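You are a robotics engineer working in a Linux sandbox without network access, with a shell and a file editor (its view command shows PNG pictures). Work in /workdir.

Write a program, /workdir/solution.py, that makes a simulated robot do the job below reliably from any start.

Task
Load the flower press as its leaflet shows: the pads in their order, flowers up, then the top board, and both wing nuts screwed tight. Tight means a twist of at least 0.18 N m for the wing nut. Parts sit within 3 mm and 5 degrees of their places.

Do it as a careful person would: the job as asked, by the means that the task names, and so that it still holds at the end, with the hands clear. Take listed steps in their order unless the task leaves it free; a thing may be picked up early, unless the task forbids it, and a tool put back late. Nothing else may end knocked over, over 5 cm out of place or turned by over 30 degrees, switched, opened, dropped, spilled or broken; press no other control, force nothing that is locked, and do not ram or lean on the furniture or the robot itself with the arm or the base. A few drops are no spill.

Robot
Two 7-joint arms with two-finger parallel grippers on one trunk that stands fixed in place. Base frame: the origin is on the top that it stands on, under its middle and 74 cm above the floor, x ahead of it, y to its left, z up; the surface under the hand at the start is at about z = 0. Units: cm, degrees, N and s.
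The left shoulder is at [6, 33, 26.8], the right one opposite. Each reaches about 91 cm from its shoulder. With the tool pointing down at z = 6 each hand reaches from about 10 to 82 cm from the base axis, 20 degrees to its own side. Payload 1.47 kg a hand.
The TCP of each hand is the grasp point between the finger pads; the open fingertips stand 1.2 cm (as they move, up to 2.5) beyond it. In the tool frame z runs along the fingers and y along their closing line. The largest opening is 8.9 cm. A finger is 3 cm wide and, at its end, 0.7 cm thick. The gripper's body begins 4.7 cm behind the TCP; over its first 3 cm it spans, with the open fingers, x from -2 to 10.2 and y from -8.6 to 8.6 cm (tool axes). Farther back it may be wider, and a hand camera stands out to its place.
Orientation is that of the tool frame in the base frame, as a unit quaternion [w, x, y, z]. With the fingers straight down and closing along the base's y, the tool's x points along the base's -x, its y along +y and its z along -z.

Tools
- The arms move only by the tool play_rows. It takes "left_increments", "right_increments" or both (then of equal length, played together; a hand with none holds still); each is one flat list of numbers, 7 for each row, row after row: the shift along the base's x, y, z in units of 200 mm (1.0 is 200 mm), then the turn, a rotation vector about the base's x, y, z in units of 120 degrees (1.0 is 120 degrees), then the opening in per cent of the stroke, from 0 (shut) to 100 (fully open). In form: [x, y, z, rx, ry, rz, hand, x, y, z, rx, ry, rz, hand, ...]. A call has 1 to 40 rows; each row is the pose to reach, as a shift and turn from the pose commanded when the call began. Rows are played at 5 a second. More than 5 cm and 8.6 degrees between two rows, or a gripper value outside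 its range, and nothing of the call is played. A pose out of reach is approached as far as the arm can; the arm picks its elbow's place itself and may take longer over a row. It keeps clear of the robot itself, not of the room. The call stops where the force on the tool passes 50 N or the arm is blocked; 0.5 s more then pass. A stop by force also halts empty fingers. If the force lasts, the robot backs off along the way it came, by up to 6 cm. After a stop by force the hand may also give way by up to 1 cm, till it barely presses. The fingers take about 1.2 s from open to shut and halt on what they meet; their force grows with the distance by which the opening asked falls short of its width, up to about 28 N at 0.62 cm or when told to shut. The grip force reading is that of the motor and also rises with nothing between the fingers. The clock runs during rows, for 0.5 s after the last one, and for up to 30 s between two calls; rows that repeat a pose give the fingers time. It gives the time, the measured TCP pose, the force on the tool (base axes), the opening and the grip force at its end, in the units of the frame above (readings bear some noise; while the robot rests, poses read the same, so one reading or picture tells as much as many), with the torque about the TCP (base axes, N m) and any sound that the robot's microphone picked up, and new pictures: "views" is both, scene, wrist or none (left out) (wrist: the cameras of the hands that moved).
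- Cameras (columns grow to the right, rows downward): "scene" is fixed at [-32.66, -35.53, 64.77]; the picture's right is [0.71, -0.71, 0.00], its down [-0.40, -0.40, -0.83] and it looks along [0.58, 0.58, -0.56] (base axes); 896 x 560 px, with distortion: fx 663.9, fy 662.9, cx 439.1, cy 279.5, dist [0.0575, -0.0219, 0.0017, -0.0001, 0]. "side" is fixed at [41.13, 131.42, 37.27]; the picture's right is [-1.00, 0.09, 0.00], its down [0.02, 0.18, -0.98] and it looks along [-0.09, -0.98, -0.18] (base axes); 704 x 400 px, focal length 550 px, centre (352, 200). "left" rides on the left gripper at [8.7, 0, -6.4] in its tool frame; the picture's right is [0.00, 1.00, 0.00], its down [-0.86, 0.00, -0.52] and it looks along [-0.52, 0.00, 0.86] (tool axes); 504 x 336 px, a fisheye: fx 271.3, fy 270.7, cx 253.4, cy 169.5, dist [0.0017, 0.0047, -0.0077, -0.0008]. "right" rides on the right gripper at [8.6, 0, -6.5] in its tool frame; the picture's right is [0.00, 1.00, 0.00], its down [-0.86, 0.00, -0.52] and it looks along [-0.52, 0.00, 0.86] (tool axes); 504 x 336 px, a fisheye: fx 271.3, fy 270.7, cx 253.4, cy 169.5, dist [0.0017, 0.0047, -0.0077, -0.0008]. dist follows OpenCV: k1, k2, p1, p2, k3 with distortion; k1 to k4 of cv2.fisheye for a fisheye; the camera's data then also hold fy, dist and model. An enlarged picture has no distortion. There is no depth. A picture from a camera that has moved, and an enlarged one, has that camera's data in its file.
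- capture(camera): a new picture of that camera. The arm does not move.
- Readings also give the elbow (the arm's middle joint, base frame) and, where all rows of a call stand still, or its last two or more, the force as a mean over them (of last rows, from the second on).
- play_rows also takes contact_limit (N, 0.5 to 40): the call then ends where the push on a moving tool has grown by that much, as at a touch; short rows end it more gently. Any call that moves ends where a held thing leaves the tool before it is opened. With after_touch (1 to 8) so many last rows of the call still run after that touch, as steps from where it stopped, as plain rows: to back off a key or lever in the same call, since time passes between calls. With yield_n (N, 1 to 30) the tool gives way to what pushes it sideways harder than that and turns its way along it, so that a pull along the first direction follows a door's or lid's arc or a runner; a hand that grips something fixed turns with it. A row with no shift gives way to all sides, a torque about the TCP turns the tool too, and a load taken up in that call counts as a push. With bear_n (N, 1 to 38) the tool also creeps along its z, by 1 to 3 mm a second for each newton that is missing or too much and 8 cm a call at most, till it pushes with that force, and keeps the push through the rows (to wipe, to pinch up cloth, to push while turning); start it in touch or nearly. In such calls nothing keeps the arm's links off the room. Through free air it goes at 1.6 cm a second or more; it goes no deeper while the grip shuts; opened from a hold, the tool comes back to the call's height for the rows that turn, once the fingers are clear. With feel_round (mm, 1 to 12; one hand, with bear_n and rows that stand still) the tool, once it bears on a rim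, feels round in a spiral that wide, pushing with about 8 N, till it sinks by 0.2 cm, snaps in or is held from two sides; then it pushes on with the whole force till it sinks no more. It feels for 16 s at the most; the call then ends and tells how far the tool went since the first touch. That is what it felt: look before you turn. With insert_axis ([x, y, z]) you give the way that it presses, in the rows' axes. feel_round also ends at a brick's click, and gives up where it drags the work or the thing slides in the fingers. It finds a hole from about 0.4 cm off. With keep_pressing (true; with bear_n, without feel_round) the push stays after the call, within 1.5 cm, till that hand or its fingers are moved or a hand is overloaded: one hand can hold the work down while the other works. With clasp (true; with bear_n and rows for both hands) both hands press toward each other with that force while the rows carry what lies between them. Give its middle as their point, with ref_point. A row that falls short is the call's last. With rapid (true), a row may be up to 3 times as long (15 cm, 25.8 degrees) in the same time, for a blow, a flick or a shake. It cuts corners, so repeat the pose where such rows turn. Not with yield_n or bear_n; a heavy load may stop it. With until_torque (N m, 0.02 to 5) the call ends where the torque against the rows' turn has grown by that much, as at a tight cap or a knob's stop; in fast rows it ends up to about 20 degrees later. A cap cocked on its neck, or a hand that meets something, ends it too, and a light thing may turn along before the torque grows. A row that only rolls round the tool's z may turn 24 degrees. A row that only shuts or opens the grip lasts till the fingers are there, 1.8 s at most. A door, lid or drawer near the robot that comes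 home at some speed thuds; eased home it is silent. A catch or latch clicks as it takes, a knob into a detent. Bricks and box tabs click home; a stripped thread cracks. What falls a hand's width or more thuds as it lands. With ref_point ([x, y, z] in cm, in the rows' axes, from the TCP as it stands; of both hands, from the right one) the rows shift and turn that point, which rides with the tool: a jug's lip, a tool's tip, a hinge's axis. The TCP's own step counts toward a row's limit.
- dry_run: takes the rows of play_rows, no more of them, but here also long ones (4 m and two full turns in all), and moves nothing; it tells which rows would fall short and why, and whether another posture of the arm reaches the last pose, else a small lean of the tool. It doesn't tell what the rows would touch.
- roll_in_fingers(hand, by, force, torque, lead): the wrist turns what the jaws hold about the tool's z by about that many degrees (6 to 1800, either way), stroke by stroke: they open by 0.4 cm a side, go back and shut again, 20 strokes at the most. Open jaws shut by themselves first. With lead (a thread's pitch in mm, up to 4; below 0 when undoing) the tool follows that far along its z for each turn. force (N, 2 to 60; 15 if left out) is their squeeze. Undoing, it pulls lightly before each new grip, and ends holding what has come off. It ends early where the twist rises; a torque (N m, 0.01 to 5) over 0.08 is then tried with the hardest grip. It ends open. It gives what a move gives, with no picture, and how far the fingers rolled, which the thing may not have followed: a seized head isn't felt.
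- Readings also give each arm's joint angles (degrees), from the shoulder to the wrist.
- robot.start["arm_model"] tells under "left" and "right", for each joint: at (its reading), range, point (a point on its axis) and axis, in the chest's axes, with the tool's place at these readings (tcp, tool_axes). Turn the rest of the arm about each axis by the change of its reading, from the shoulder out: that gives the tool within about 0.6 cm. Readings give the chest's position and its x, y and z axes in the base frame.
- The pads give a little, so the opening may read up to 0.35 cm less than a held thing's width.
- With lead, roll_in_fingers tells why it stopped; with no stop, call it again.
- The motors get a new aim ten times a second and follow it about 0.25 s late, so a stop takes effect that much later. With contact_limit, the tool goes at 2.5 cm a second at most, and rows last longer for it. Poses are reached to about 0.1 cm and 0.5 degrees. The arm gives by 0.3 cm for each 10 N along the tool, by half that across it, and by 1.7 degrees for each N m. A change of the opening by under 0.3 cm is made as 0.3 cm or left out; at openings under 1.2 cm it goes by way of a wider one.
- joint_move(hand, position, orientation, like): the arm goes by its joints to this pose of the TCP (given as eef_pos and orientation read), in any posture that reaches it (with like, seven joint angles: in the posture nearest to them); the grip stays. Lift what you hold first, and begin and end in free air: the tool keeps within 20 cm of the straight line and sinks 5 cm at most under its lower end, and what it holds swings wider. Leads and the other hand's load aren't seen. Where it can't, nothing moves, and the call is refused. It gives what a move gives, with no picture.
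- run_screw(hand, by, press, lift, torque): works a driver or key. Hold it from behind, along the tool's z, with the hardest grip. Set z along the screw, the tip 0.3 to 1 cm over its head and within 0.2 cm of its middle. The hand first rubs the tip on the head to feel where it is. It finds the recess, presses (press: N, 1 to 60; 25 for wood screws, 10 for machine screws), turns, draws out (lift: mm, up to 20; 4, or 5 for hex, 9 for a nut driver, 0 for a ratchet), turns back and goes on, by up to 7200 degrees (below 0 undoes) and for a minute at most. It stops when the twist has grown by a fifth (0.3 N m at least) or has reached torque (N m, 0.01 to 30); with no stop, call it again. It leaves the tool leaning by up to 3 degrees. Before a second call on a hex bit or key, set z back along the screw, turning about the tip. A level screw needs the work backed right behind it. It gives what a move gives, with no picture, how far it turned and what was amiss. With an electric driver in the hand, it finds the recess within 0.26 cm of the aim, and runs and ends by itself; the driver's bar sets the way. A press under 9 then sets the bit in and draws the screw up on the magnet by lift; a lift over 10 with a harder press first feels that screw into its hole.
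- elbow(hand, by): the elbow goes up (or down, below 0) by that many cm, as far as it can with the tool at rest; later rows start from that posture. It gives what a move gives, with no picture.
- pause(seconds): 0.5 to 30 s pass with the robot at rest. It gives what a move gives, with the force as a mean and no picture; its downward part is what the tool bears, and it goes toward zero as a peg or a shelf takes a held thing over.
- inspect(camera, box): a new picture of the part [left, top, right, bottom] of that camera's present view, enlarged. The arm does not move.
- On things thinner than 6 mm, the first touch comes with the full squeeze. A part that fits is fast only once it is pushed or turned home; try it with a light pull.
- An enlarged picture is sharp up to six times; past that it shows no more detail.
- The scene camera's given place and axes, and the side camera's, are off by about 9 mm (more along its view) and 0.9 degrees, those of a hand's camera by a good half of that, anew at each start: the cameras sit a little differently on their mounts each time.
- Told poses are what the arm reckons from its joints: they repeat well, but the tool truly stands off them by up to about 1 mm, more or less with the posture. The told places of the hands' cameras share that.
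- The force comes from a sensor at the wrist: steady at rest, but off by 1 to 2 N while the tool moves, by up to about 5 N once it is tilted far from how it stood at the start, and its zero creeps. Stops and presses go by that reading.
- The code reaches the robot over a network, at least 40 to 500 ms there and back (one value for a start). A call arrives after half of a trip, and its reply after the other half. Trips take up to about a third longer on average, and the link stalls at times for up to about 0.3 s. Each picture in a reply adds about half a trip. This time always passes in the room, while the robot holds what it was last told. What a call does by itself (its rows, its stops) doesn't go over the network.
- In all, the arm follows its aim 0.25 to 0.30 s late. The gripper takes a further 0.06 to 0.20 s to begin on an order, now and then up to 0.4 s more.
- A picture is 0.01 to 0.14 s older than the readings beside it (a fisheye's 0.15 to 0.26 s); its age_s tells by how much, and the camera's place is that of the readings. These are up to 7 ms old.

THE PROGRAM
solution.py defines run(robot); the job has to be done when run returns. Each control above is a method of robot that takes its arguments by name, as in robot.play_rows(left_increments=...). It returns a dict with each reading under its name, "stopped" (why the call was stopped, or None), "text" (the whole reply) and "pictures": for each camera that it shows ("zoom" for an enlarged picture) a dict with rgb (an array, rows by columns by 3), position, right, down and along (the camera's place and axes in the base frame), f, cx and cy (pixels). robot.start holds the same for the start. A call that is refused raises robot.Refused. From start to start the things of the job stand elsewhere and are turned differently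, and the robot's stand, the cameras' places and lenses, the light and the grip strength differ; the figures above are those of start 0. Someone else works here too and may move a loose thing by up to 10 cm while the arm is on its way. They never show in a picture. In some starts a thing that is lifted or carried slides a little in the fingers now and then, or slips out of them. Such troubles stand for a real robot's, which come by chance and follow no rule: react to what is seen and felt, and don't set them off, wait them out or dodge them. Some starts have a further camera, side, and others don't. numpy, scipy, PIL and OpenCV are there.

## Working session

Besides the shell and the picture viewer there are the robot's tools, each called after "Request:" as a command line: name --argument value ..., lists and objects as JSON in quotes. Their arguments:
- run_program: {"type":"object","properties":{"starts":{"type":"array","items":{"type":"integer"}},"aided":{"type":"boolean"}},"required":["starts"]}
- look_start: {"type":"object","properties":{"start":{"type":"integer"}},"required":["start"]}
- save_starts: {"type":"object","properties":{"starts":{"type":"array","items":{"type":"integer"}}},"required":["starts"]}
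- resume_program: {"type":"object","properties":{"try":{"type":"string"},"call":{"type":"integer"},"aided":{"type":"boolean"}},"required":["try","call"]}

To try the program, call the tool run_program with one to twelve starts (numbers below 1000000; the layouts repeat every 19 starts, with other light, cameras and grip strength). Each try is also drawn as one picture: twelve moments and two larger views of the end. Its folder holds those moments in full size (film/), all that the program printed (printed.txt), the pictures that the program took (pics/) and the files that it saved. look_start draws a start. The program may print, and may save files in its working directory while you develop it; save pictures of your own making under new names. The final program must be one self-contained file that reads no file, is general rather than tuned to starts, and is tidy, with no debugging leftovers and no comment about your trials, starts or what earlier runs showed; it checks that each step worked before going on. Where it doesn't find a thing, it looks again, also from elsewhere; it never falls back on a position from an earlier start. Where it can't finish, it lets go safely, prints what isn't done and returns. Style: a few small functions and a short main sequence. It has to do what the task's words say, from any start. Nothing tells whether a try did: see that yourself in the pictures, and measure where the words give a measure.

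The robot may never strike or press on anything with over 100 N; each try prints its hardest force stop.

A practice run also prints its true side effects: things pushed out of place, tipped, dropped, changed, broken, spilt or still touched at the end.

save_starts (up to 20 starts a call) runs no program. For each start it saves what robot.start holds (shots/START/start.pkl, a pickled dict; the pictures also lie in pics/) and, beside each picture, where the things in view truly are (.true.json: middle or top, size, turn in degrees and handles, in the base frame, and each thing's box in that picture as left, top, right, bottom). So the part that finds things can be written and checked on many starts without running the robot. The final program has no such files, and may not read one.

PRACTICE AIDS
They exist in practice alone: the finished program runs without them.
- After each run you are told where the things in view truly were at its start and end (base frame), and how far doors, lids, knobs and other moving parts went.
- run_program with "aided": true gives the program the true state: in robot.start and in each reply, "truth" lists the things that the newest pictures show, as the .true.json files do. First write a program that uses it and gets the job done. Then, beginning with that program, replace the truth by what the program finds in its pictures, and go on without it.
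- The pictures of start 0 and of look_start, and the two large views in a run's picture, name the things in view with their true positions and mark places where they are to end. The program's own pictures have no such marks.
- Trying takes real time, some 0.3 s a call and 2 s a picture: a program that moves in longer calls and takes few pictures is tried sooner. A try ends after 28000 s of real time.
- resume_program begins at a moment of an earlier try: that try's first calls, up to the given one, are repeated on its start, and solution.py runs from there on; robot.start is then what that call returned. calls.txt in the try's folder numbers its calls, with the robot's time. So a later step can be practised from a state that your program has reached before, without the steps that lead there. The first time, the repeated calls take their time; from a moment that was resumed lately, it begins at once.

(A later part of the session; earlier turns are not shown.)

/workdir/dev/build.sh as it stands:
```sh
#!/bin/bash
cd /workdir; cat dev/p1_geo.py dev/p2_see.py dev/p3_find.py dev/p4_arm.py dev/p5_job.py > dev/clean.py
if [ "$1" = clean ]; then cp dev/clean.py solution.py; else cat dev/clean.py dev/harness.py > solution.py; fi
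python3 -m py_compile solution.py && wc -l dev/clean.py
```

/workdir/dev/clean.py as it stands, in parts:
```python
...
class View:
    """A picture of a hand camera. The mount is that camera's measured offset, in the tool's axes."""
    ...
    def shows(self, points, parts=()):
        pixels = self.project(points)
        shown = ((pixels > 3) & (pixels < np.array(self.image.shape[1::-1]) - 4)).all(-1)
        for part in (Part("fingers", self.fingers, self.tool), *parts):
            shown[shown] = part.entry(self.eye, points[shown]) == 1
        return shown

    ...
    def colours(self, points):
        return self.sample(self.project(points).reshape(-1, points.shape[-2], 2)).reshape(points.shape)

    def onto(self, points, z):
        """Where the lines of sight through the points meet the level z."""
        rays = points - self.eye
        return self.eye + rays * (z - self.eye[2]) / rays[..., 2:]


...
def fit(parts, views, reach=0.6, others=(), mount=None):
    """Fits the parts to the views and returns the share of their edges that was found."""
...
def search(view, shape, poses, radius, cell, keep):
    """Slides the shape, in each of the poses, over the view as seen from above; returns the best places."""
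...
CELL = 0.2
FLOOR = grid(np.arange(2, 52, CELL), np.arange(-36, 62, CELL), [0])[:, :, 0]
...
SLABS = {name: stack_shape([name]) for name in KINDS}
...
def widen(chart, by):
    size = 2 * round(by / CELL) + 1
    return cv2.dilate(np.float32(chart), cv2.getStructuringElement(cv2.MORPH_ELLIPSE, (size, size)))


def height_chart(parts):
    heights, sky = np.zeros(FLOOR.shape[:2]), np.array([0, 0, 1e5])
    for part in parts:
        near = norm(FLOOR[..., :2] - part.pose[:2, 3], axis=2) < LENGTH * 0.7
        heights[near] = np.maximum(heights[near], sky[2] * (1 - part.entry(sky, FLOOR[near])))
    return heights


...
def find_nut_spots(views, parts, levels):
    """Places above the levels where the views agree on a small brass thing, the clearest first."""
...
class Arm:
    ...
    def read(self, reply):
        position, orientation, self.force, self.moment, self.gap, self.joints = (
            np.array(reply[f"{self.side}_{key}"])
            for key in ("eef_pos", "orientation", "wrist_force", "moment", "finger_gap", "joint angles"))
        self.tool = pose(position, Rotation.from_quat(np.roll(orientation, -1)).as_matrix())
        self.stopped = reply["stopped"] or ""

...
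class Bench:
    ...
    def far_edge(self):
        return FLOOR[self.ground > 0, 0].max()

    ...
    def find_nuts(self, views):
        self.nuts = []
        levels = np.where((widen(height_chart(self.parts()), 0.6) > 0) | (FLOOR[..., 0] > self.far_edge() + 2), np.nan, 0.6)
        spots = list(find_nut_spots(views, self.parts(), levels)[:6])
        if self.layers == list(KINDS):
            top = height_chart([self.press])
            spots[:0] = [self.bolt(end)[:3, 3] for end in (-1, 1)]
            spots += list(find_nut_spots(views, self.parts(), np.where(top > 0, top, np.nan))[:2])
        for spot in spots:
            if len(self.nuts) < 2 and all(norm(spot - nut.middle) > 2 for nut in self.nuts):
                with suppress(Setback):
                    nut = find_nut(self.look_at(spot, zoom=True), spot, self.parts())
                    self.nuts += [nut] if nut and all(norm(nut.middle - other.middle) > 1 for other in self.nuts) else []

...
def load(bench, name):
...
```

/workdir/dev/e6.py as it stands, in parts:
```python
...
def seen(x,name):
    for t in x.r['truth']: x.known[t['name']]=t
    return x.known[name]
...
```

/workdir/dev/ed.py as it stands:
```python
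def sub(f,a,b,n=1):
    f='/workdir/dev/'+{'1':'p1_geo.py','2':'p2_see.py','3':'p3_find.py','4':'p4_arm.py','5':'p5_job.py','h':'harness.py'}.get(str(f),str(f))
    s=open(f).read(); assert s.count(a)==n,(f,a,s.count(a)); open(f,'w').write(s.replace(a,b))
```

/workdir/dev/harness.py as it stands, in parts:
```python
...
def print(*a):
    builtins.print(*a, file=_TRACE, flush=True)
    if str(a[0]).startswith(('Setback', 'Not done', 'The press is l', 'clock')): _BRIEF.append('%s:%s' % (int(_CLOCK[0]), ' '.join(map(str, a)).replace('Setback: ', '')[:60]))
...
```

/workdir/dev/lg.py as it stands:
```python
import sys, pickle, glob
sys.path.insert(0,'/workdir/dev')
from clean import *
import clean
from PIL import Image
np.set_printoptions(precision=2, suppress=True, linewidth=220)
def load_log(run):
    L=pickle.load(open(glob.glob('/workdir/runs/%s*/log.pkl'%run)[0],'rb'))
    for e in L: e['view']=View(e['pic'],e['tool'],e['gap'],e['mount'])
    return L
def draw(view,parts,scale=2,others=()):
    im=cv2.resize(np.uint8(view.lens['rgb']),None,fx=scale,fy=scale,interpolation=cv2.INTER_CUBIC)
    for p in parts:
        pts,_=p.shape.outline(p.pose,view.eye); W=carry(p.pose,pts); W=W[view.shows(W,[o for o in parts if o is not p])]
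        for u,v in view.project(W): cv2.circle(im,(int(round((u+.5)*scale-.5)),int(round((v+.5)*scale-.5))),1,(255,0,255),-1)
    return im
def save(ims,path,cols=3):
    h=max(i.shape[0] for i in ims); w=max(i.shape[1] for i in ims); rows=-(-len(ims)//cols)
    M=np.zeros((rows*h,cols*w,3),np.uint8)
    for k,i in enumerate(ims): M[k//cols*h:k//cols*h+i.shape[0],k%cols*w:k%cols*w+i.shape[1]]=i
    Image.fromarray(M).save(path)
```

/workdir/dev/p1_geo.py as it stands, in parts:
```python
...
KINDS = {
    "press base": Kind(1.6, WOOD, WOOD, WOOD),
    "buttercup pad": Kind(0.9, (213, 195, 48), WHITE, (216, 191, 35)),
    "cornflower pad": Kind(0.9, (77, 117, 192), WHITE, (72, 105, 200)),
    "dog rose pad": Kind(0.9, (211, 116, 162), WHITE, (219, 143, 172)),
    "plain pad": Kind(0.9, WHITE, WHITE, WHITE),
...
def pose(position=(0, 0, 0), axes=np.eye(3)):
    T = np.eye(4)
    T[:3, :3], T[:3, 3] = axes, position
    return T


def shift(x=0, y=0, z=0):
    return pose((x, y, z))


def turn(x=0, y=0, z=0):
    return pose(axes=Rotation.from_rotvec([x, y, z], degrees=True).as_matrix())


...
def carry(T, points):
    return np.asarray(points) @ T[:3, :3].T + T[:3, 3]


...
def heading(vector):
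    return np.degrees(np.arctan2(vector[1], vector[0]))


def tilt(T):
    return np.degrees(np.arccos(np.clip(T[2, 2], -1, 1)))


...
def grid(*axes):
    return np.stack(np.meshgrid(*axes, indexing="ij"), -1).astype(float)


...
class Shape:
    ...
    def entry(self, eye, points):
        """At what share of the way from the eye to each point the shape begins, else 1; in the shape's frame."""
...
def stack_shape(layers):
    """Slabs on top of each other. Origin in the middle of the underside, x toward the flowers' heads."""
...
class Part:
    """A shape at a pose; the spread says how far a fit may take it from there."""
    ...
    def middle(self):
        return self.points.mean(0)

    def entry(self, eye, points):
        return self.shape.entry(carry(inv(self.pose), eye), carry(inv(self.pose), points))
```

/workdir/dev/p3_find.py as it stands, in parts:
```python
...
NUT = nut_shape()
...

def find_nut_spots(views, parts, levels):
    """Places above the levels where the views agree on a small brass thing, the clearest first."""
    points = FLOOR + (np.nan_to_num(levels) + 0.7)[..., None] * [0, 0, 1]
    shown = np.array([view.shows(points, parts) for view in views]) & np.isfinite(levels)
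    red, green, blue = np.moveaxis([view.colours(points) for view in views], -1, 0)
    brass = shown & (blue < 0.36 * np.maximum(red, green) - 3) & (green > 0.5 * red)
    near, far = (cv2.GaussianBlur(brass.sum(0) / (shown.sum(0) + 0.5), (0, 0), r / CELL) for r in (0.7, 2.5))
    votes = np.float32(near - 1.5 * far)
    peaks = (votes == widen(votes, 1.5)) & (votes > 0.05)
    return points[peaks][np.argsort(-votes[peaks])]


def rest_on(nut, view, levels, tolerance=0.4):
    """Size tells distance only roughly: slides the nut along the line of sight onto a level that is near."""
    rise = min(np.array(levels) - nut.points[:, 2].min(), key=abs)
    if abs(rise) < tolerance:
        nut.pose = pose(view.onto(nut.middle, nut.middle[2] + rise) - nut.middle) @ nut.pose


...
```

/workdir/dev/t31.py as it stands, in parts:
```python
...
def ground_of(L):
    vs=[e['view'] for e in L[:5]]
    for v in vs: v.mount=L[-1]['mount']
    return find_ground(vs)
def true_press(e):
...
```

View /workdir/v/a.png

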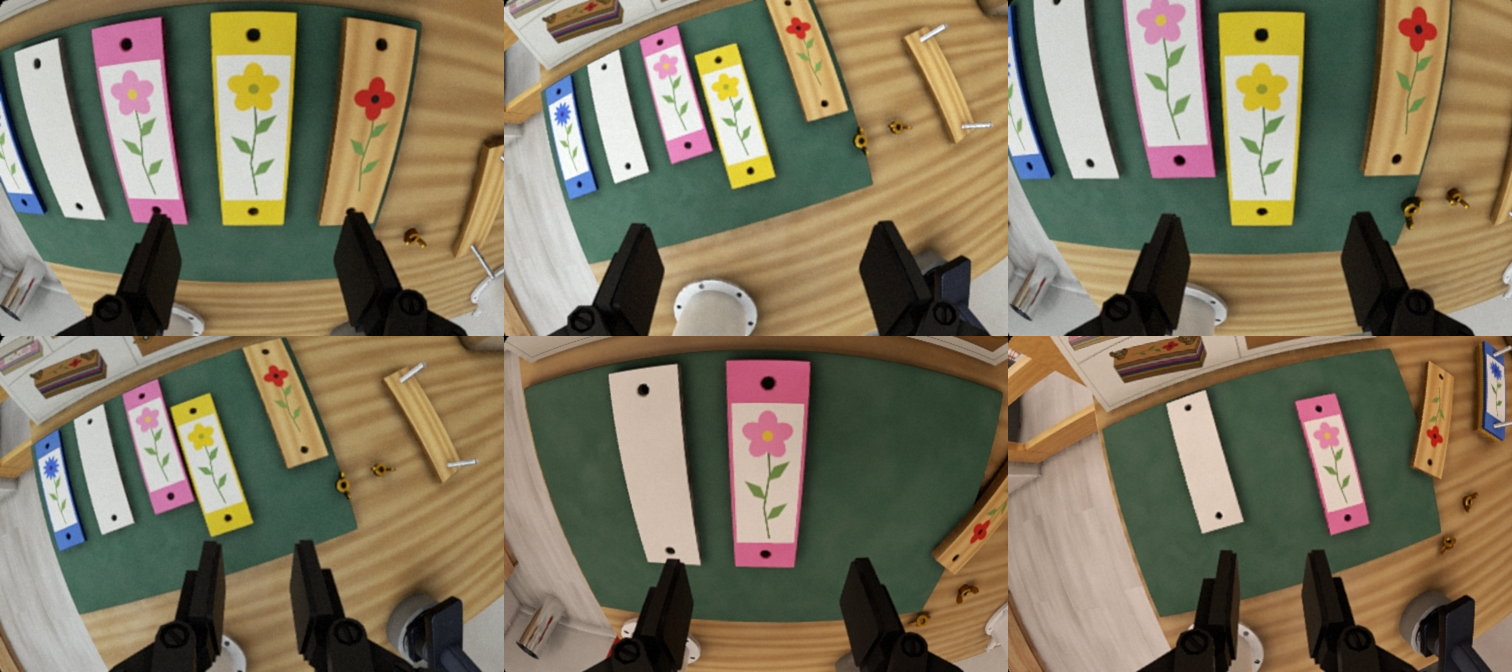

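```bash
cd /workdir && grep -v "^   \." runs/011_start34/trace.txt | grep -v -E "^      (top|plain|corn|dog|butter)|appraise_press" | cut -c1-170 | awk '/top board.}/{f=1} f' | head -75
```

```text
484.7 load [0.0s] ==> True {'name': 'top board'}
484.7 plan [0.1s] wing nut left grasp [ 0.    0.    2.71 -0.    0.    0.  ] w1.8 goal [ 23.5  -17.65   7.25] y90 t0
492.2 look_again [0.1s] wing n [25.97  5.93  1.12] y55 t1 err [0.17 0.03 0.02] y-0.2 t0
     fit wing nut 0.82 in tool [-0.21 -0.15 -0.09  0.28 -0.75  0.9 ]
     fit bolt 1.00 in tool [-0.23  0.1  -1.51  0.24  0.08  0.02]
510.0 thread_nut [0.1s] True bolt-seat [-0.08 -0.16]
516.3 find_nut [0.2s] [ 23.5  -17.65   8.  ] -> wing n [ 23.42 -17.68   8.3 ] y89 t2 err [0.22 0.02 0.1 ] y0.2 t0
594.7 start_nut [1.0s] ==> True {'end': -1}
594.7 plan [0.0s] wing nut none
594.7 plan [0.3s] wing nut none
Setback: no hand gets at the wing nut
641.3 find_nut [0.1s] [ 23.6  -17.54   8.  ] -> wing n [ 23.4  -17.6    7.75] y89 t1 err [0.1  0.1  0.05] y-0.5 t0
645.0 find_nut [1.0s] [ 37.93 -13.84   8.  ] -> None
649.5 find_nut [0.9s] [ 31.4 -20.4   1.3] -> None
655.7 find_nut [0.7s] [ 40.8 -28.    1.3] -> None
661.0 find_nut [1.0s] [ 36.4 -19.    1.3] -> None
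667.3 find_nut [1.1s] [ 40.8 -31.4   1.3] -> None
673.2 find_nut [0.9s] [ 39.4 -18.2   1.3] -> None
679.0 find_nut [1.0s] [ 40.8 -33.8   1.3] -> None
683.3 find_nut [1.0s] [ 39.2  -16.     7.08] -> wing n [ 40.24 -15.24   6.37] y-165 t92 err [16.94  2.46 -1.33] y-74.2 t0
683.3 survey [16.5s] mount [-0.25 -0.25  0.52  0.2  -0.01  0.03] layers 6
      press [ 30.77 -15.69   4.  ] y14 t0 F err [0.27 0.11 0.  ] y0.5 t0
      wing n [ 23.4  -17.6    7.75] y89 t1 err [0.1  0.1  0.05] y-0.5 t0
      wing n [ 40.24 -15.24   6.37] y-165 t92 err [16.94  2.46 -1.33] y-74.2 t0
683.3 plan [0.0s] wing nut none
683.3 plan [0.4s] wing nut left grasp [  -2.21    0.      0.6  -127.28   -0.    127.28] w1.8 goal [30.    4.    1.84] y174 t90
Setback: the wing nut is not where it was
728.9 find_nut [0.1s] [ 23.58 -17.51   8.  ] -> wing n [ 23.4  -17.59   7.75] y88 t2 err [0.1  0.11 0.05] y-0.5 t0
732.0 find_nut [1.0s] [ 37.92 -13.84   8.  ] -> None
735.7 find_nut [0.9s] [ 36.4 -19.2   1.3] -> None
740.9 find_nut [0.6s] [ 40.4 -26.8   1.3] -> None
746.7 find_nut [0.7s] [ 49.4 -23.    1.3] -> None
751.3 find_nut [0.7s] [ 43.2 -23.    1.3] -> None
756.1 find_nut [0.9s] [ 31.6 -20.2   1.3] -> None
761.0 find_nut [0.7s] [ 46.2 -19.2   1.3] -> None
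765.6 find_nut [1.0s] [ 39.6  -15.8    7.08] -> None
765.6 survey [12.6s] mount [-0.25 -0.25  0.52  0.2  -0.01  0.03] layers 6
      press [ 30.75 -15.68   4.  ] y14 t0 F err [ 0.25  0.12 -0.  ] y0.4 t0
      wing n [ 23.4  -17.59   7.75] y88 t2 err [0.1  0.11 0.05] y-0.5 t0
Setback: a wing nut is not in sight
812.9 find_nut [0.1s] [ 23.61 -17.52   8.  ] -> wing n [ 23.38 -17.58   7.68] y88 t1 err [ 0.08  0.12 -0.02] y-0.7 t0
815.9 find_nut [1.0s] [ 37.95 -13.85   8.  ] -> None
819.6 find_nut [0.9s] [ 31.4 -20.2   1.3] -> None
824.8 find_nut [0.8s] [ 36.4 -19.    1.3] -> None
832.8 find_nut [0.1s] [21.2 19.2  1.3] -> wing n [21.14 19.56  1.92] y73 t1 err [0.04 0.06 0.02] y-0.3 t0
832.8 survey [10.1s] mount [-0.25 -0.25  0.52  0.2  -0.01  0.03] layers 6
      press [ 30.78 -15.69   4.  ] y14 t0 F err [0.28 0.11 0.  ] y0.4 t0
      wing n [ 23.38 -17.58   7.68] y88 t1 err [ 0.08  0.12 -0.02] y-0.7 t0
      wing n [21.14 19.56  1.92] y73 t1 err [0.04 0.06 0.02] y-0.3 t0
832.8 plan [0.1s] wing nut left grasp [ -1.41   0.     4.14  -0.   -30.     0.  ] w0.4 goal [ 37.94 -13.85   7.25] y90 t0
841.5 look_again [0.1s] wing n [21.31 19.51  1.97] y73 t5 err [0.21 0.01 0.07] y0.2 t0
     fit wing nut 0.79 in tool [-0.76 -0.23 -1.52 -0.08 26.02  2.62]
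     fit bolt 0.00 in tool [-1.65 -0.02 -2.91 -0.25 29.92 -0.  ]
Setback: the bolt is not where it should be
916.1 find_nut [0.2s] [ 23.58 -17.53   8.  ] -> wing n [ 23.39 -17.59   7.72] y88 t1 err [0.09 0.11 0.02] y-0.8 t0
919.1 find_nut [1.1s] [ 37.91 -13.84   8.  ] -> wing n [ 39.11 -13.98   8.69] y-51 t78 err [15.81  3.72  0.99] y39.6 t0
919.1 survey [9.7s] mount [-0.25 -0.25  0.52  0.2  -0.01  0.03] layers 6
      press [ 30.75 -15.69   4.  ] y14 t0 F err [0.25 0.11 0.  ] y0.4 t0
      wing n [ 23.39 -17.59   7.72] y88 t1 err [0.09 0.11 0.02] y-0.8 t0
      wing n [ 39.11 -13.98   8.69] y-51 t78 err [15.81  3.72  0.99] y39.6 t0
919.1 plan [0.0s] wing nut none
919.1 plan [0.4s] wing nut left grasp [  1.42  -0.     2.29  61.56  -0.   169.14] w1.8 goal [30.  4.  0.] y40 t0
Setback: the wing nut is not where it was
971.9 find_nut [0.1s] [ 23.61 -17.52   8.  ] -> wing n [ 23.43 -17.59   7.74] y88 t1 err [0.13 0.11 0.04] y-0.7 t0
975.7 find_nut [1.0s] [ 37.95 -13.84   8.  ] -> None
982.7 find_nut [0.2s] [21.4 19.4  1.3] -> wing n [21.34 19.43  1.91] y74 t1 err [0.04 0.03 0.01] y-0.0 t0
982.7 survey [9.9s] mount [-0.25 -0.25  0.52  0.2  -0.01  0.03] layers 6
      press [ 30.78 -15.68   4.  ] y14 t0 F err [ 0.28  0.12 -0.  ] y0.4 t0
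      wing n [ 23.43 -17.59   7.74] y88 t1 err [0.13 0.11 0.04] y-0.7 t0
      wing n [21.34 19.43  1.91] y74 t1 err [0.04 0.03 0.01] y-0.0 t0
982.7 plan [0.1s] wing nut left grasp [ -1.41   0.     4.14  -0.   -30.     0.  ] w0.4 goal [ 37.95 -13.84   7.25] y90 t0
991.7 look_again [0.0s] wing n [21.47 19.37  1.97] y74 t5 err [ 0.17 -0.03  0.07] y0.4 t0
     fit wing nut 0.63 in tool [-0.77  0.06 -1.5   0.71 27.6  -4.53]
     fit bolt 0.00 in tool [-1.69 -0.03 -2.86  0.08 29.92 -0.16]
Setback: the bolt is not where it should be
```

```bash
cd /workdir/dev && cat > t35.py <<'EOF'
from t31 import *
import os
if not os.path.exists('/workdir/dev/nutcases.pkl'):
    Z=[];S=[]
    for s in (19,26,34,24,21,23):
        L=load_log('011_start%d'%s); g=ground_of(L); seen=set()
        for i,e in enumerate(L):
            e['mount']=L[-1]['mount']
            if e['pic']['rgb'].shape[1]!=504 or e['pic'].get('model')!='fisheye':
                key=(e['tag'].split('<')[1:3].__str__(),tuple(np.round(e['tool'][:3,3]/1.5)),round(heading(e['tool'][:,0])/60))
                if key not in seen: seen.add(key); Z.append((s,i,e))
            if e['tag']=='look<survey' and L[i-1]['tag']!='look<survey' or i==0:
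                es=[]
                for x in L[i:i+5]:
                    if x['tag']!='look<survey': break
                    es.append(x)
                S.append((s,i,es,g))
        for e in L: e.pop('view',None)
    pickle.dump((Z,S),open('/workdir/dev/nutcases.pkl','wb'))
Z,S=pickle.load(open('/workdir/dev/nutcases.pkl','rb'))
def V(e): return View(e['pic'],e['tool'],e['gap'],e['mount'])
def true_parts(es):
    th={}; nuts=[]
    for e in es:
        for t in e['truth']:
            if t['name']=='wing nut':
                if all(norm(np.array(t['centre'])-n['centre'])>.5 for n in nuts): nuts.append(t)
            else: th[t['name']]=t
    layers,T=true_press(dict(truth=list(th.values())))
    parts=[Part('press',stack_shape(layers),T)] if layers else []
    parts+=[Part(n,SLABS[n],pose(th[n]['centre'])@turn(z=th[n]['yaw'])@shift(z=-KINDS[n].thickness/2)) for n in ORDER if n in th and n not in (layers or [])]
    return parts,nuts
if __name__=='__main__':
    print(len(Z),len(S)); from collections import Counter; R=Counter()
    for s,i,es,g in S:
        parts,nuts=true_parts(es); vs=[V(e) for e in es]
        levels=np.where((widen(height_chart(parts),0.6)>0)|(FLOOR[...,0]>FLOOR[g>0,0].max()+2),np.nan,0.6)
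        sp=find_nut_spots(vs,parts,levels); r=[]
        for n in nuts:
            if n['centre'][2]<4:
                d=norm(sp[:,:2]-n['centre'][:2],axis=1); k=int(np.argmax(d<1.5)) if (d<1.5).any() else -1; r.append(k); R[k]+=1
        if any(k>1 or k<0 for k in r): print(s,i,len(es),len(sp),r,[n['centre'] for n in nuts])
    print(sorted(R.items()))
EOF
python3 t35.py
```

```text
212 107
26 56 5 26 [0, 2] [[11.6, -5.7, 0.8], [17.0, -11.5, 1.1]]
34 7 5 23 [0, 2] [[25.8, 5.9, 1.1], [21.1, 19.5, 1.9]]
34 48 4 27 [0, 4] [[25.8, 5.9, 1.1], [21.1, 19.5, 1.9]]
34 59 5 23 [6] [[23.3, -17.7, 7.7], [21.1, 19.5, 1.9]]
34 74 4 20 [6] [[23.3, -17.7, 7.7], [21.1, 19.5, 1.9]]
34 87 5 23 [2] [[23.3, -17.7, 7.7], [21.1, 19.5, 1.9]]
34 138 5 25 [4] [[23.3, -17.7, 7.7], [21.9, 19.2, 1.9]]
34 146 5 21 [6] [[23.3, -17.7, 7.7], [21.9, 19.2, 1.9]]
[(0, 80), (1, 49), (2, 3), (4, 2), (6, 3)]
```

```bash
cd /workdir/dev && cat > t36.py <<'EOF'
from t35 import *
s,i,es,g=[c for c in S if c[:2]==(34,59)][0]
parts,nuts=true_parts(es); vs=[V(e) for e in es]; ims=[]
for v in vs:
    im=np.uint8(v.lens['rgb']).copy(); ims.append(im)
P=FLOOR+[0,0,1.3]; shown=np.array([v.shows(P,parts) for v in vs]); red,green,blue=np.moveaxis([v.colours(P) for v in vs],-1,0)
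brass=shown&(blue<0.36*np.maximum(red,green)-3)&(green>.5*red)
ims.append(np.uint8(np.dstack([brass.sum(0)*60,brass.sum(0)*60,shown.sum(0)*30]).clip(0,255))[::-1,::-1])
save(ims,'/workdir/v/a.png',3)
EOF
python3 t36.py
```

```text
(no output)
```

View /workdir/v/a.png

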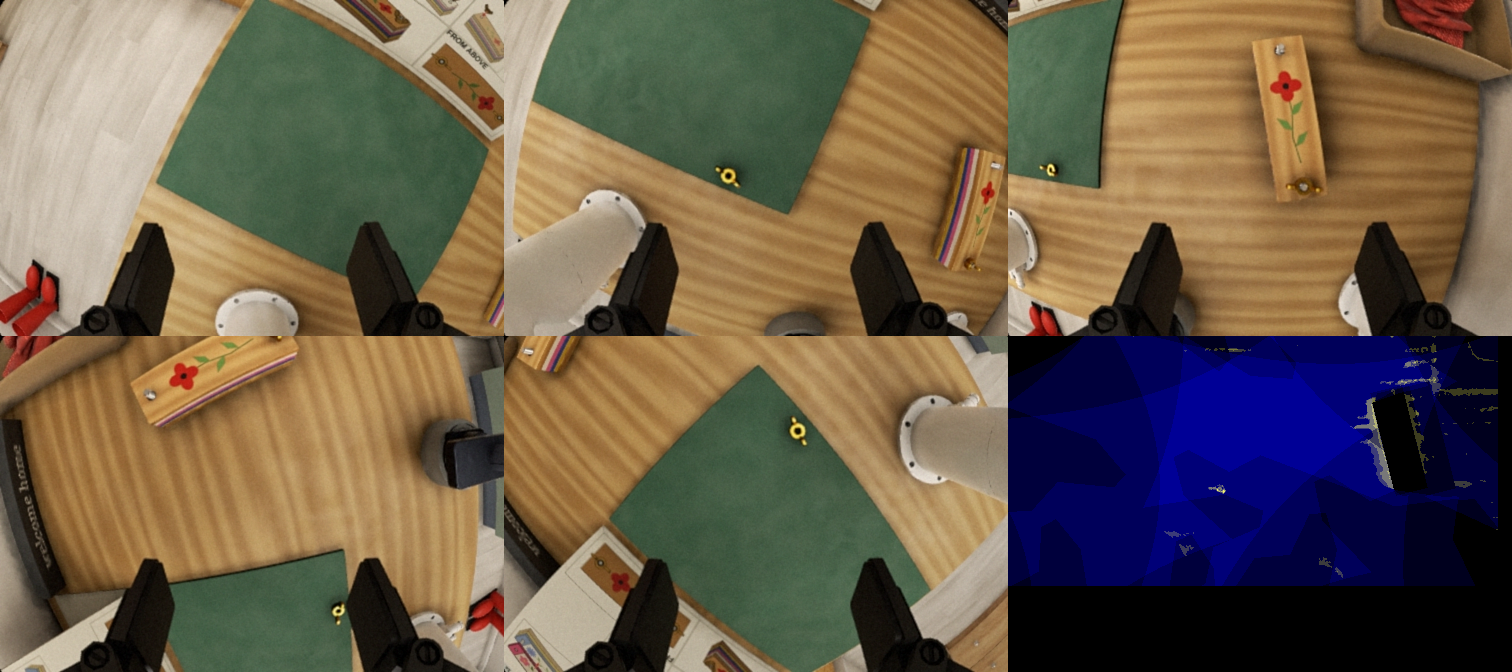

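```bash
cd /workdir/dev && cat > t37.py <<'EOF'
from t35 import *
from collections import Counter
def spots(views,parts,levels,lo,span,k):
    points = FLOOR + (np.nan_to_num(levels) + 0.7)[..., None] * [0, 0, 1]
    hits=count=0
    for view in views:
        shown = view.shows(points, parts) & np.isfinite(levels)
        red, green, blue = np.moveaxis(view.colours(points) + 10, -1, 0)
        yellow = np.uint8(np.clip(100 * np.log((red + green) / (2 * blue)) + 50, 0, 255))
        excess = np.float32(yellow) - cv2.medianBlur(yellow, 29)
        hits, count = hits + shown * np.clip((excess - lo) / span, 0, 1), count + shown
    near, far = (cv2.GaussianBlur(hits / (count + 0.5), (0, 0), r / CELL) for r in (0.7, 2.5))
    votes = np.float32(near - k * far)
    peaks = (votes == widen(votes, 1.5)) & (votes > 0.03)
    o=np.argsort(-votes[peaks]); return points[peaks][o],votes[peaks][o]
res={}
for s,i,es,g in S[::2]:
    parts,nuts=true_parts(es); vs=[V(e) for e in es]
    levels=np.where((widen(height_chart(parts),0.6)>0)|(FLOOR[...,0]>FLOOR[g>0,0].max()+2),np.nan,0.6)
    for par in ((15,30,1.5),(25,30,1.5),(25,30,1)):
        sp,vo=spots(vs,parts,levels,*par); D=np.array([norm(sp[:,:2]-n['centre'][:2],axis=1) for n in nuts if n['centre'][2]<4]).reshape(-1,len(sp))
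        false=vo[(D>2.5).all(0)]; f=false[0] if len(false) else 0
        for d in D: res.setdefault(par,[]).append((int(np.argmax(d<1.5)) if (d<1.5).any() else -1, vo[d<1.5].max(initial=0), f,s,i))
for par,r in res.items():
    r=np.array(r); print(par,sorted(Counter(r[:,0].astype(int).tolist()).items()),'true',np.percentile(r[:,1],[0,10,50]),'false',np.percentile(r[:,2],[50,90,100]))
EOF
python3 t37.py
```

```text
(15, 30, 1.5) [(0, 44), (1, 22), (2, 4)] true [0.37 0.39 0.46] false [0.35 0.39 0.42]
(25, 30, 1.5) [(0, 44), (1, 22), (2, 2), (3, 2)] true [0.28 0.32 0.43] false [0.27 0.32 0.35]
(25, 30, 1) [(0, 43), (1, 21), (2, 2), (3, 3), (4, 1)] true [0.31 0.35 0.47] false [0.34 0.4  0.41]
```

```bash
cd /workdir/dev && sed -i 's/^res={}/if __name__!="__main__": S0=S; S=[]\nres={}/' t37.py && cat > t38.py <<'EOF'
from t37 import *
for s,i,es,g in S0[::9]:
    parts,nuts=true_parts(es); vs=[V(e) for e in es]
    levels=np.where((widen(height_chart(parts),0.6)>0)|(FLOOR[...,0]>FLOOR[g>0,0].max()+2),np.nan,0.6)
    sp,vo=spots(vs,parts,levels,20,30,1.5)
    print(s,i,'mat',FLOOR[g>0].min(0)[:2],FLOOR[g>0].max(0)[:2],' '.join('%s(%.0f,%.0f)%.2f'%('*'*any(norm(p[:2]-n['centre'][:2])<1.5 for n in nuts),p[0],p[1],v) for p,v in zip(sp[:6],vo)))
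EOF
python3 t38.py
```

```text
19 0 mat [14.4 -4.6] [43.  39.8] *(22,-3)0.47 *(15,-11)0.38 (44,1)0.35 (44,15)0.27 (44,18)0.27 (44,35)0.27
19 157 mat [14.4 -4.6] [43.  39.8] *(22,-3)0.48 (44,1)0.31 (44,4)0.30 (44,19)0.29 (44,12)0.28 (44,35)0.23
19 262 mat [14.4 -4.6] [43.  39.8] (44,13)0.28 (44,19)0.27 (44,7)0.26 (44,-0)0.25 (44,29)0.21 (44,35)0.21
26 98 mat [14.6 -4.4] [43.2 39.8] *(12,-5)0.45 *(18,-11)0.41 (44,0)0.37 (44,5)0.33 (44,19)0.30 (44,13)0.29
26 189 mat [14.6 -4.4] [43.2 39.8] *(12,-5)0.48 (44,1)0.35 (44,5)0.32 (44,19)0.30 (44,13)0.29 (44,35)0.22
34 7 mat [19.4 10.6] [48.2 54.8] *(21,20)0.44 *(26,6)0.38 (49,14)0.28 (49,17)0.28 (49,29)0.25 (49,36)0.24
34 117 mat [19.4 10.6] [48.2 54.8] *(22,19)0.48 (49,23)0.22 (49,44)0.21 (49,48)0.21 (49,27)0.20 (48,-32)0.06
24 29 mat [14.2 -4.4] [43.4 40. ] *(35,-9)0.37 (44,6)0.37 *(25,-9)0.36 (44,12)0.31 (44,19)0.30 (44,35)0.27
21 0 mat [13.6 -5.4] [43.8 40. ] *(22,-1)0.51 *(21,-12)0.42 (44,14)0.34 (44,1)0.32 (44,18)0.29 (44,28)0.21
21 92 mat [13.6 -5.4] [43.8 40. ] *(22,-1)0.52 (44,5)0.32 (44,13)0.30 (44,18)0.28 (44,33)0.22 (44,29)0.22
23 24 mat [18.4  6. ] [47.8 50.8] *(25,6)0.45 *(25,0)0.35 (49,28)0.25 (49,46)0.20 (49,38)0.16 (44,51)0.15
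23 122 mat [18.4  6. ] [47.8 50.8] (46,54)0.17 (49,14)0.16 (49,22)0.12 (49,29)0.09 (48,50)0.06 (12,30)0.06
```

```bash
cd /workdir/dev && python3 - <<'EOF'
from ed import sub
s=open('p3_find.py').read(); a=s.index('def find_nut_spots'); b=s.index('def rest_on')
s=s[:a]+'''def find_nut_spots(views, parts, levels):
    """Places above the levels where the views agree on a small thing yellower than its surroundings, best first."""
    points = FLOOR + (np.nan_to_num(levels) + 0.7)[..., None] * [0, 0, 1]
    shown = np.array([view.shows(points, parts) for view in views]) & np.isfinite(levels)
    red, green, blue = np.moveaxis([view.colours(points) + 10 for view in views], -1, 0)
    yellow = np.uint8(np.clip(100 * np.log((red + green) / blue) - 20, 0, 255))
    brass = shown * np.clip([(chart - 20.0 - cv2.medianBlur(chart, 29)) / 30 for chart in yellow], 0, 1)
    near, far = (cv2.GaussianBlur(brass.sum(0) / (shown.sum(0) + 0.5), (0, 0), r / CELL) for r in (0.7, 2.5))
    votes = np.float32(near - 1.5 * far)
    peaks = (votes == widen(votes, 1.5)) & (votes > 0.05)
    return points[peaks][np.argsort(-votes[peaks])]


'''+s[b:]
open('p3_find.py','w').write(s)
sub(5,'''        levels = np.where((widen(height_chart(self.parts()), 0.6) > 0) | (FLOOR[..., 0] > self.far_edge() + 2), np.nan, 0.6)
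''','''        beyond = FLOOR[..., 0] > self.far_edge() + np.where(widen(self.ground, 3) > self.ground, -2, 2)
        levels = np.where(beyond | (widen(height_chart(self.parts()), 0.6) > 0), np.nan, 0.6)
''')
EOF
./build.sh; cat > t39.py <<'EOF'
from t35 import *
def best_nut(view,spot,others):
    upright = [turn(z=a) for a in range(0, 180, 12)]
    tipped = [turn(z=a) @ turn(y=b) @ turn(z=c) for a, b, c in product(range(0, 360, 20), range(20, 160, 20), range(0, 180, 22))]
    best=(0,None)
    for turns, keep in ((upright, 3), (tipped, 8)):
        for _, T in search(view, NUT, [pose(spot) @ T @ shift(z=-1) for T in turns], 1.6, 0.07, keep):
            nut = Part("wing nut", NUT, T); fit([nut], [view], 0.45, others)
            best = max(best, (fit([nut], [view], 0.15, others), nut), key=itemgetter(0))
        if best[0] > 0.75: break
    return best
def yellow(view,nut):
    P=nut.middle+grid(np.linspace(-3,3,41),np.linspace(-3,3,41),[0])[:,:,0]; far=view.onto(P,nut.middle[2]-4).reshape(-1,3)
    on=(nut.entry(view.eye,far)<1).reshape(41,41); sh=view.shows(P); r,g,b=np.moveaxis(view.colours(P)+10,-1,0); Y=np.log((r+g)/b)
    return np.median(Y[on&sh])-np.median(Y[~on&sh]), np.percentile(Y[on&sh],20), np.median(Y[on&sh])
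if __name__=='__main__':
  R=[];ims=[]
  for s,i,e in Z:
    if 'find_nuts' in e['tag'] or 'grip_nut' in e['tag']:
        v=V(e); parts,nuts=true_parts([e]); ax=(v.tool@v.told)[:3,2]
        spot=carry(v.tool,[-2,0,12]) if 'find_nuts' in e['tag'] else carry(v.tool,[0,0,9])
        sh,nut=best_nut(v,spot,parts); near=[n for n in nuts if norm(spot-n['centre'])<2]
        if nut is None: print(s,i,'none',len(near)); continue
        ok=any(norm(carry(nut.pose,[0,0,1.1])-n['centre'])<.7 and abs(tilt(nut.pose)-n['tilt'])<10 for n in nuts)
        R.append((ok,len(near),sh,*yellow(v,nut),s,i,tilt(nut.pose),spot[2]))
  R=np.array(R); T=R[R[:,0]>0]; F=R[R[:,0]==0]
  print('true',len(T)); print(T[np.argsort(T[:,2])][:8]); print(T[np.argsort(T[:,3])][:4]);print('false',len(F)); print(F[np.argsort(-F[:,2])][:16]); print(F[F[:,1]>0])
EOF
python3 t39.py
```

```text
1113 dev/clean.py
34 67 none 0
34 70 none 0
34 81 none 0
34 85 none 0
true 107
[[  1.     1.     0.71   0.89   1.57   2.2   19.   165.     0.73   8.03]
 [  1.     1.     0.8    0.85   1.54   2.11  19.   250.     0.75   8.81]
 [  1.     1.     0.81   1.01   1.54   2.11  19.   128.     0.81   1.29]
 [  1.     1.     0.82   0.96   1.83   2.28  19.   162.     0.93   8.02]
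 [  1.     1.     0.82   0.88   1.73   2.19  19.   155.     0.49   7.99]
 [  1.     1.     0.83   0.92   1.48   2.2   21.    73.     1.12   8.  ]
 [  1.     1.     0.84   0.98   1.4    2.07  19.    13.     0.12   1.31]
 [  1.     1.     0.84   1.06   1.97   2.33  19.   251.     0.81   8.78]]
[[  1.     1.     0.94   0.49   1.32   1.6   21.   116.     2.18   8.04]
 [  1.     1.     0.88   0.57   1.3    1.42  34.    18.     3.78   1.3 ]
 [  1.     1.     0.89   0.58   1.29   1.41  34.   180.     2.88   1.29]
 [  1.     1.     0.86   0.68   1.27   1.4   19.     6.     1.22   1.33]]
false 55
[[  0.     1.     0.79   0.89   1.5    2.17  19.   219.   135.09   8.01]
 [  0.     0.     0.52  -0.22   1.05   1.15  34.    72.    80.03   7.06]
 [  0.     0.     0.47   0.02   1.15   1.39  34.    86.    83.41   7.09]
 [  0.     0.     0.46  -0.04   0.85   1.3   24.    79.   117.38   8.01]
 [  0.     0.     0.46  -0.03   0.88   1.4   26.    87.   118.78   8.  ]
 [  0.     0.     0.45   0.03   1.41   1.43  34.    84.    58.63   1.32]
 [  0.     0.     0.45  -0.03   0.92   1.38  26.   157.   124.06   8.  ]
 [  0.     0.     0.45  -0.07   0.89   1.35  34.   167.   114.78   8.01]
 [  0.     0.     0.41  -0.01   0.89   1.21  34.    53.    66.4    8.01]
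 [  0.     0.     0.41  -0.01   0.87   1.23  19.   173.   100.73   7.99]
 [  0.     0.     0.4   -0.02   0.8    1.22  19.   137.    57.19   8.03]
 [  0.     0.     0.39  -0.01   0.97   1.42  26.    76.   138.47   8.03]
 [  0.     0.     0.39   0.03   1.22   1.24  19.   127.    76.58   9.23]
 [  0.     0.     0.39  -0.02   0.97   1.41  26.   104.   139.69   8.75]
 [  0.     0.     0.39  -0.28   1.05   1.08  34.    69.   120.05   1.31]
 [  0.     0.     0.39   0.02   0.8    1.15  23.    75.    57.02   8.08]]
[[  0.     1.     0.79   0.89   1.5    2.17  19.   219.   135.09   8.01]]
```

```bash
cd /workdir/dev && cat > t40.py <<'EOF'
from t39 import *
ims=[]
for s,i,e in Z:
    if (s,i) in ((19,219),(19,165)):
        v=V(e); parts,nuts=true_parts([e]); spot=carry(v.tool,[-2,0,12]) if 'find_nuts' in e['tag'] else carry(v.tool,[0,0,9])
        sh,nut=best_nut(v,spot,parts); ims.append(draw(v,[nut],1)); print(e['tag'],spot,nuts,sh)
        n=min(nuts,key=lambda n:norm(spot-n['centre'])); nut=Part('n',NUT,pose(n['centre'])@turn(z=n['yaw'])@shift(z=-1.1)); fit([nut],[v],.45,parts); print(fit([nut],[v],.15,parts),tilt(nut.pose)); ims.append(draw(v,[nut],1))
save(ims,'/workdir/v/a.png',4)
EOF
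python3 t40.py | cut -c1-250; cd ..;  grep -B3 -E "wing nut is not where it was|bolt is not where|no wing nut sits|wing nut is not where it should|over the wing nut|missed the wing" runs/011_start{19,26,21,23}/trace.txt | grep -v " pic " | cut -c14-200 | head -70
```

```text
look<grip_nut<start_nut [ 24.94 -16.69   8.03] [{'name': 'wing nut', 'centre': [25.0, -16.6, 7.5], 'size': [3.9, 1.8, 2.2], 'yaw': -81.0, 'tilt': 0, 'foot_top_z': [6.4, 8.6]}, {'name': 'wing nut', 'centre': [22.1, -3.1, 1.9], 'size': [3.9, 1.8, 2.2],
0.6953496 0.751242292519655
look<grip_nut<start_nut [ 28.   -30.62   8.01] [{'name': 'wing nut', 'centre': [25.7, -16.0, 7.5], 'size': [3.9, 1.8, 2.2], 'yaw': -95.0, 'tilt': 0, 'foot_top_z': [6.4, 8.6]}, {'name': 'wing nut', 'centre': [27.9, -30.7, 8.2], 'size': [3.9, 1.8, 2.2]
0.9233108 1.9663711212035946
t19/trace.txt-     fit wing nut 0.78 in tool [-0.21 -0.15 -0.16  0.43  1.4   0.09]
t19/trace.txt-     fit bolt 0.25 in tool [-0.23 -0.02 -1.54  0.08  0.08 -0.57]
t19/trace.txt:Setback: the bolt is not where it should be

t19/trace.txt-   . 1662.9 l grip<pick<start_nut [ 27.4  -21.76  16.97] yaw 69 lean 0 F [ 0.2  0.1 -0.3] Mz -0.01 gap 3.16 J [ 68  25   1  93   0  62 137]  
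t19/trace.txt-   . 1667.5 l travel<pick<start_nut [ 25.29 -14.89  14.55] yaw 264 lean 14 F [ 0.2 -0.1  0. ] Mz -0.02 gap 3.16 J [ 62   7   5 127  11  34 -38]  
t19/trace.txt:Setback: the wing nut is not where it was

t19/trace.txt-   . 1799.9 l grip<pick<relocate<set_aside [ 26.09 -30.26  21.61] yaw 182 lean 0 F [-0.1  0.1 -0.3] Mz -0.01 gap 3.20 J [  71   43    2   58   -2   80 -105]  
t19/trace.txt-   . 1805.4 l travel<pick<relocate<set_aside<start_nut [ 27.72 -27.72  16.95] yaw 98 lean 41 F [-0.3 -0.9  0.2] Mz 0.02 gap 3.20 J [ 71  21   2 114  57  10 118]  
t19/trace.txt:Setback: the wing nut is not where it was

t19/trace.txt-   . 1903.7 l grip<pick<start_nut [21.13 -4.88 14.  ] yaw 238 lean 0 F [-0.1  0.  -0.7] Mz -0.01 gap 3.20 J [ 66  -5   2 138   0  47 -54]  
t19/trace.txt-   . 1907.4 l travel<pick<start_nut [22.1  -3.05 13.95] yaw 20 lean 1 F [ 0.  -0.2 -0.5] Mz 0.00 gap 3.20 J [ 63  -7   3 140   1  47  85]  
t19/trace.txt:Setback: the wing nut is not where it was

t19/trace.txt-   . 2163.5 l travel<grip_nut<start_nut [ 27.56 -31.11  16.91] yaw 90 lean 0 F [ 0.2 -0.1 -0.2] Mz 0.00 gap 4.79 J [ 72  47  -1  58   1  75 161]  
t19/trace.txt-2164.8 find_nut [0.2s] [ 27.57 -31.06   7.91] -> wing n [ 28.18 -31.04   7.74] y91 t1 err [ 0.08 -0.14  0.04] y-0.5 t0
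t19/trace.txt:Setback: no wing nut sits on the bolt

t26/trace.txt-   . 608.0 l travel<thread_nut<start_nut [ 28.02 -20.12  12.25] yaw 90 lean 0 F [ 0.3  1.4 -0.6] Mz -0.01 gap 1.80 J [ 68  26  -1 100   1  54 157]  
t26/trace.txt-     fit wing nut 0.49 in tool [-0.05 -0.21 -0.11 -3.09  3.45  7.01]
t26/trace.txt:Setback: the wing nut is not where it should be

t26/trace.txt-   . 677.5 l travel<travel<pick<relocate<set_aside [ 26.83 -17.61  14.51] yaw -37 lean 7 F [ 0.1  1.3 -0.1] Mz -0.02 gap 3.19 J [ 70  20   0 104  -8  57  38]  
t26/trace.txt-   . 679.7 l travel<travel<pick<relocate<set_aside [ 39.92 -28.22  15.12] yaw -22 lean 18 F [0.4 1.2 1. ] Mz -0.03 gap 3.19 J [ 69  65  -7  30 -12  88  43]  
t26/trace.txt:Setback: the wing nut is not where it was

t26/trace.txt-     fit wing nut 0.55 in tool [ 0.03 -0.25 -0.03 -3.19  3.03  7.15]
t26/trace.txt-     fit bolt 0.10 in tool [-0.35  0.03 -1.52  0.08 -0.08  0.47]
t26/trace.txt:Setback: the bolt is not where it should be

t26/trace.txt-   . 889.7 l travel<travel<pick<relocate<set_aside [ 27.88 -15.84  15.4 ] yaw -40 lean 13 F [ 1.   1.7 -1.1] Mz 0.01 gap 3.19 J [ 65  17  -4 108  17  56  10]  
t26/trace.txt-   . 891.4 l travel<travel<pick<relocate<set_aside [ 42.26 -25.15  16.59] yaw -46 lean 28 F [ 1.6  2.1 -1.5] Mz 0.00 gap 3.19 J [48 46  3 64 27 70 -5]  
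t26/trace.txt:Setback: the wing nut is not where it was

t26/trace.txt-     fit wing nut 0.53 in tool [-0.03 -0.24 -0.11 -3.21  4.19  6.92]
t26/trace.txt-     fit bolt 0.17 in tool [-0.22  0.02 -1.55 -0.24  0.08  0.34]
t26/trace.txt:Setback: the bolt is not where it should be

t26/trace.txt-   . 1044.6 l grip<pick<relocate<set_aside [13.63 -7.01 14.02] yaw -43 lean 0 F [ 1.4  1.4 -0.2] Mz -0.01 gap 3.19 J [ 74  -5   5 138   1  47  35]  
t26/trace.txt-   . 1046.4 l travel<pick<relocate<set_aside<start_nut [ 41.8  -24.53  16.1 ] yaw -46 lean 29 F [ 2.8  1.7 -1.3] Mz -0.17 gap 3.19 J [ 51  35   0  85  34  51 -13]  
t26/trace.txt:Setback: the wing nut is not where it was

t26/trace.txt-1110.0 look_again [0.0s] wing n [ 40.39 -26.68   7.57] y-82 t110 err [ 22.89 -15.58   6.47] y-31.5 t0
t26/trace.txt-   . 1112.9 l feel<pick<relocate<set_aside [ 38.42 -23.43  10.78] yaw -38 lean 55 F [3.4 2.1 0.3] Mz -0.50 gap 3.19 J [ 66  35  -2 124  12 -33  23]  
t26/trace.txt-   . 1115.0 l feel<pick<relocate<set_aside [ 39.63 -25.14   9.67] yaw -38 lean 55 F [3.3 2.7 1.3] Mz -0.48 gap 3.19 J [ 66  39  -2 118  12 -32  23] row 7 (left hand): the fo
t26/trace.txt:Setback: the hand met something over the wing nut

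t26/trace.txt-   . 1481.2 l grip<pick<relocate<set_aside [ 39.19 -27.77  19.99] yaw 184 lean 0 F [ 1.7  1.8 -0.2] Mz 0.00 gap 3.19 J [  60   54    2   40   -2   86 -114]  
t26/trace.txt-   . 1485.2 l travel<pick<relocate<set_aside<start_nut [ 39.39 -28.09  14.92] yaw -23 lean 24 F [1.2 1.5 0.5] Mz -0.05 gap 3.19 J [ 70  50  -2  59 -24  71  52]  
t26/trace.txt:Setback: the wing nut is not where it was

t26/trace.txt-   . 1587.1 l grip<pick<relocate<set_aside [ 39.17 -27.84  20.02] yaw 188 lean 0 F [ 2.2  1.8 -0.4] Mz 0.00 gap 3.25 J [  60   55    3   39   -3   86 -110]  
t26/trace.txt-   . 1590.1 l travel<pick<relocate<set_aside<start_nut [ 43.06 -25.37  15.41] yaw -45 lean 26 F [ 3.3  2.3 -1. ] Mz -0.06 gap 3.25 J [49 48  1 62 26 70 -4]  
t26/trace.txt:Setback: the wing nut is not where it was

t26/trace.txt-   . 1744.4 l grip<pick<relocate<set_aside [ 39.09 -27.87  20.03] yaw 182 lean 0 F [ 2.3  1.7 -0.7] Mz 0.00 gap 3.16 J [  60   54    3   40   -2   85 -116]  
t26/trace.txt-   . 1747.2 l travel<pick<relocate<set_aside<start_nut [ 42.9  -24.31  14.9 ] yaw -47 lean 31 F [ 3.7  2.3 -1.6] Mz -0.21 gap 3.16 J [ 51  37  -2  85  38  50 -17]  
t26/trace.txt:Setback: the wing nut is not where it was

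t26/trace.txt-   . 1850.6 l grip<pick<relocate<set_aside [ 39.23 -27.92  19.97] yaw 193 lean 0 F [ 2.   1.5 -0.8] Mz 0.00 gap 3.19 J [  60   56    2   38   -2   87 -105]  
t26/trace.txt-   . 1853.3 l travel<pick<relocate<set_aside<start_nut [ 42.73 -24.9   15.02] yaw -43 lean 25 F [ 3.4  2.1 -1.1] Mz -0.16 gap 3.19 J [51 39  0 80 28 53 -5]  
t26/trace.txt:Setback: the wing nut is not where it was

t21/trace.txt-   . 391.0 l feel<pick<start_nut [ 20.53 -12.62   5.7 ] yaw 145 lean 0 F [-0.1 -0.2  0.1] Mz 0.01 gap 3.20 J [  72   17    0  126   -1   37 -143]  
t21/trace.txt-   . 392.9 l feel<pick<start_nut [ 20.58 -12.62   2.68] yaw 145 lean 0 F [ 0.  -0.2  0.2] Mz 0.00 gap 3.20 J [  72   21    1  126   -1   32 -142]  
t21/trace.txt-   . 394.3 l grip<pick<start_nut [ 20.57 -12.62   2.67] yaw 145 lean 0 F [-0.1 -0.2  0. ] Mz -0.01 gap 0.00 J [  72   21    1  127   -1   32 -142]  
t21/trace.txt:Setback: the fingers missed the wing nut
```

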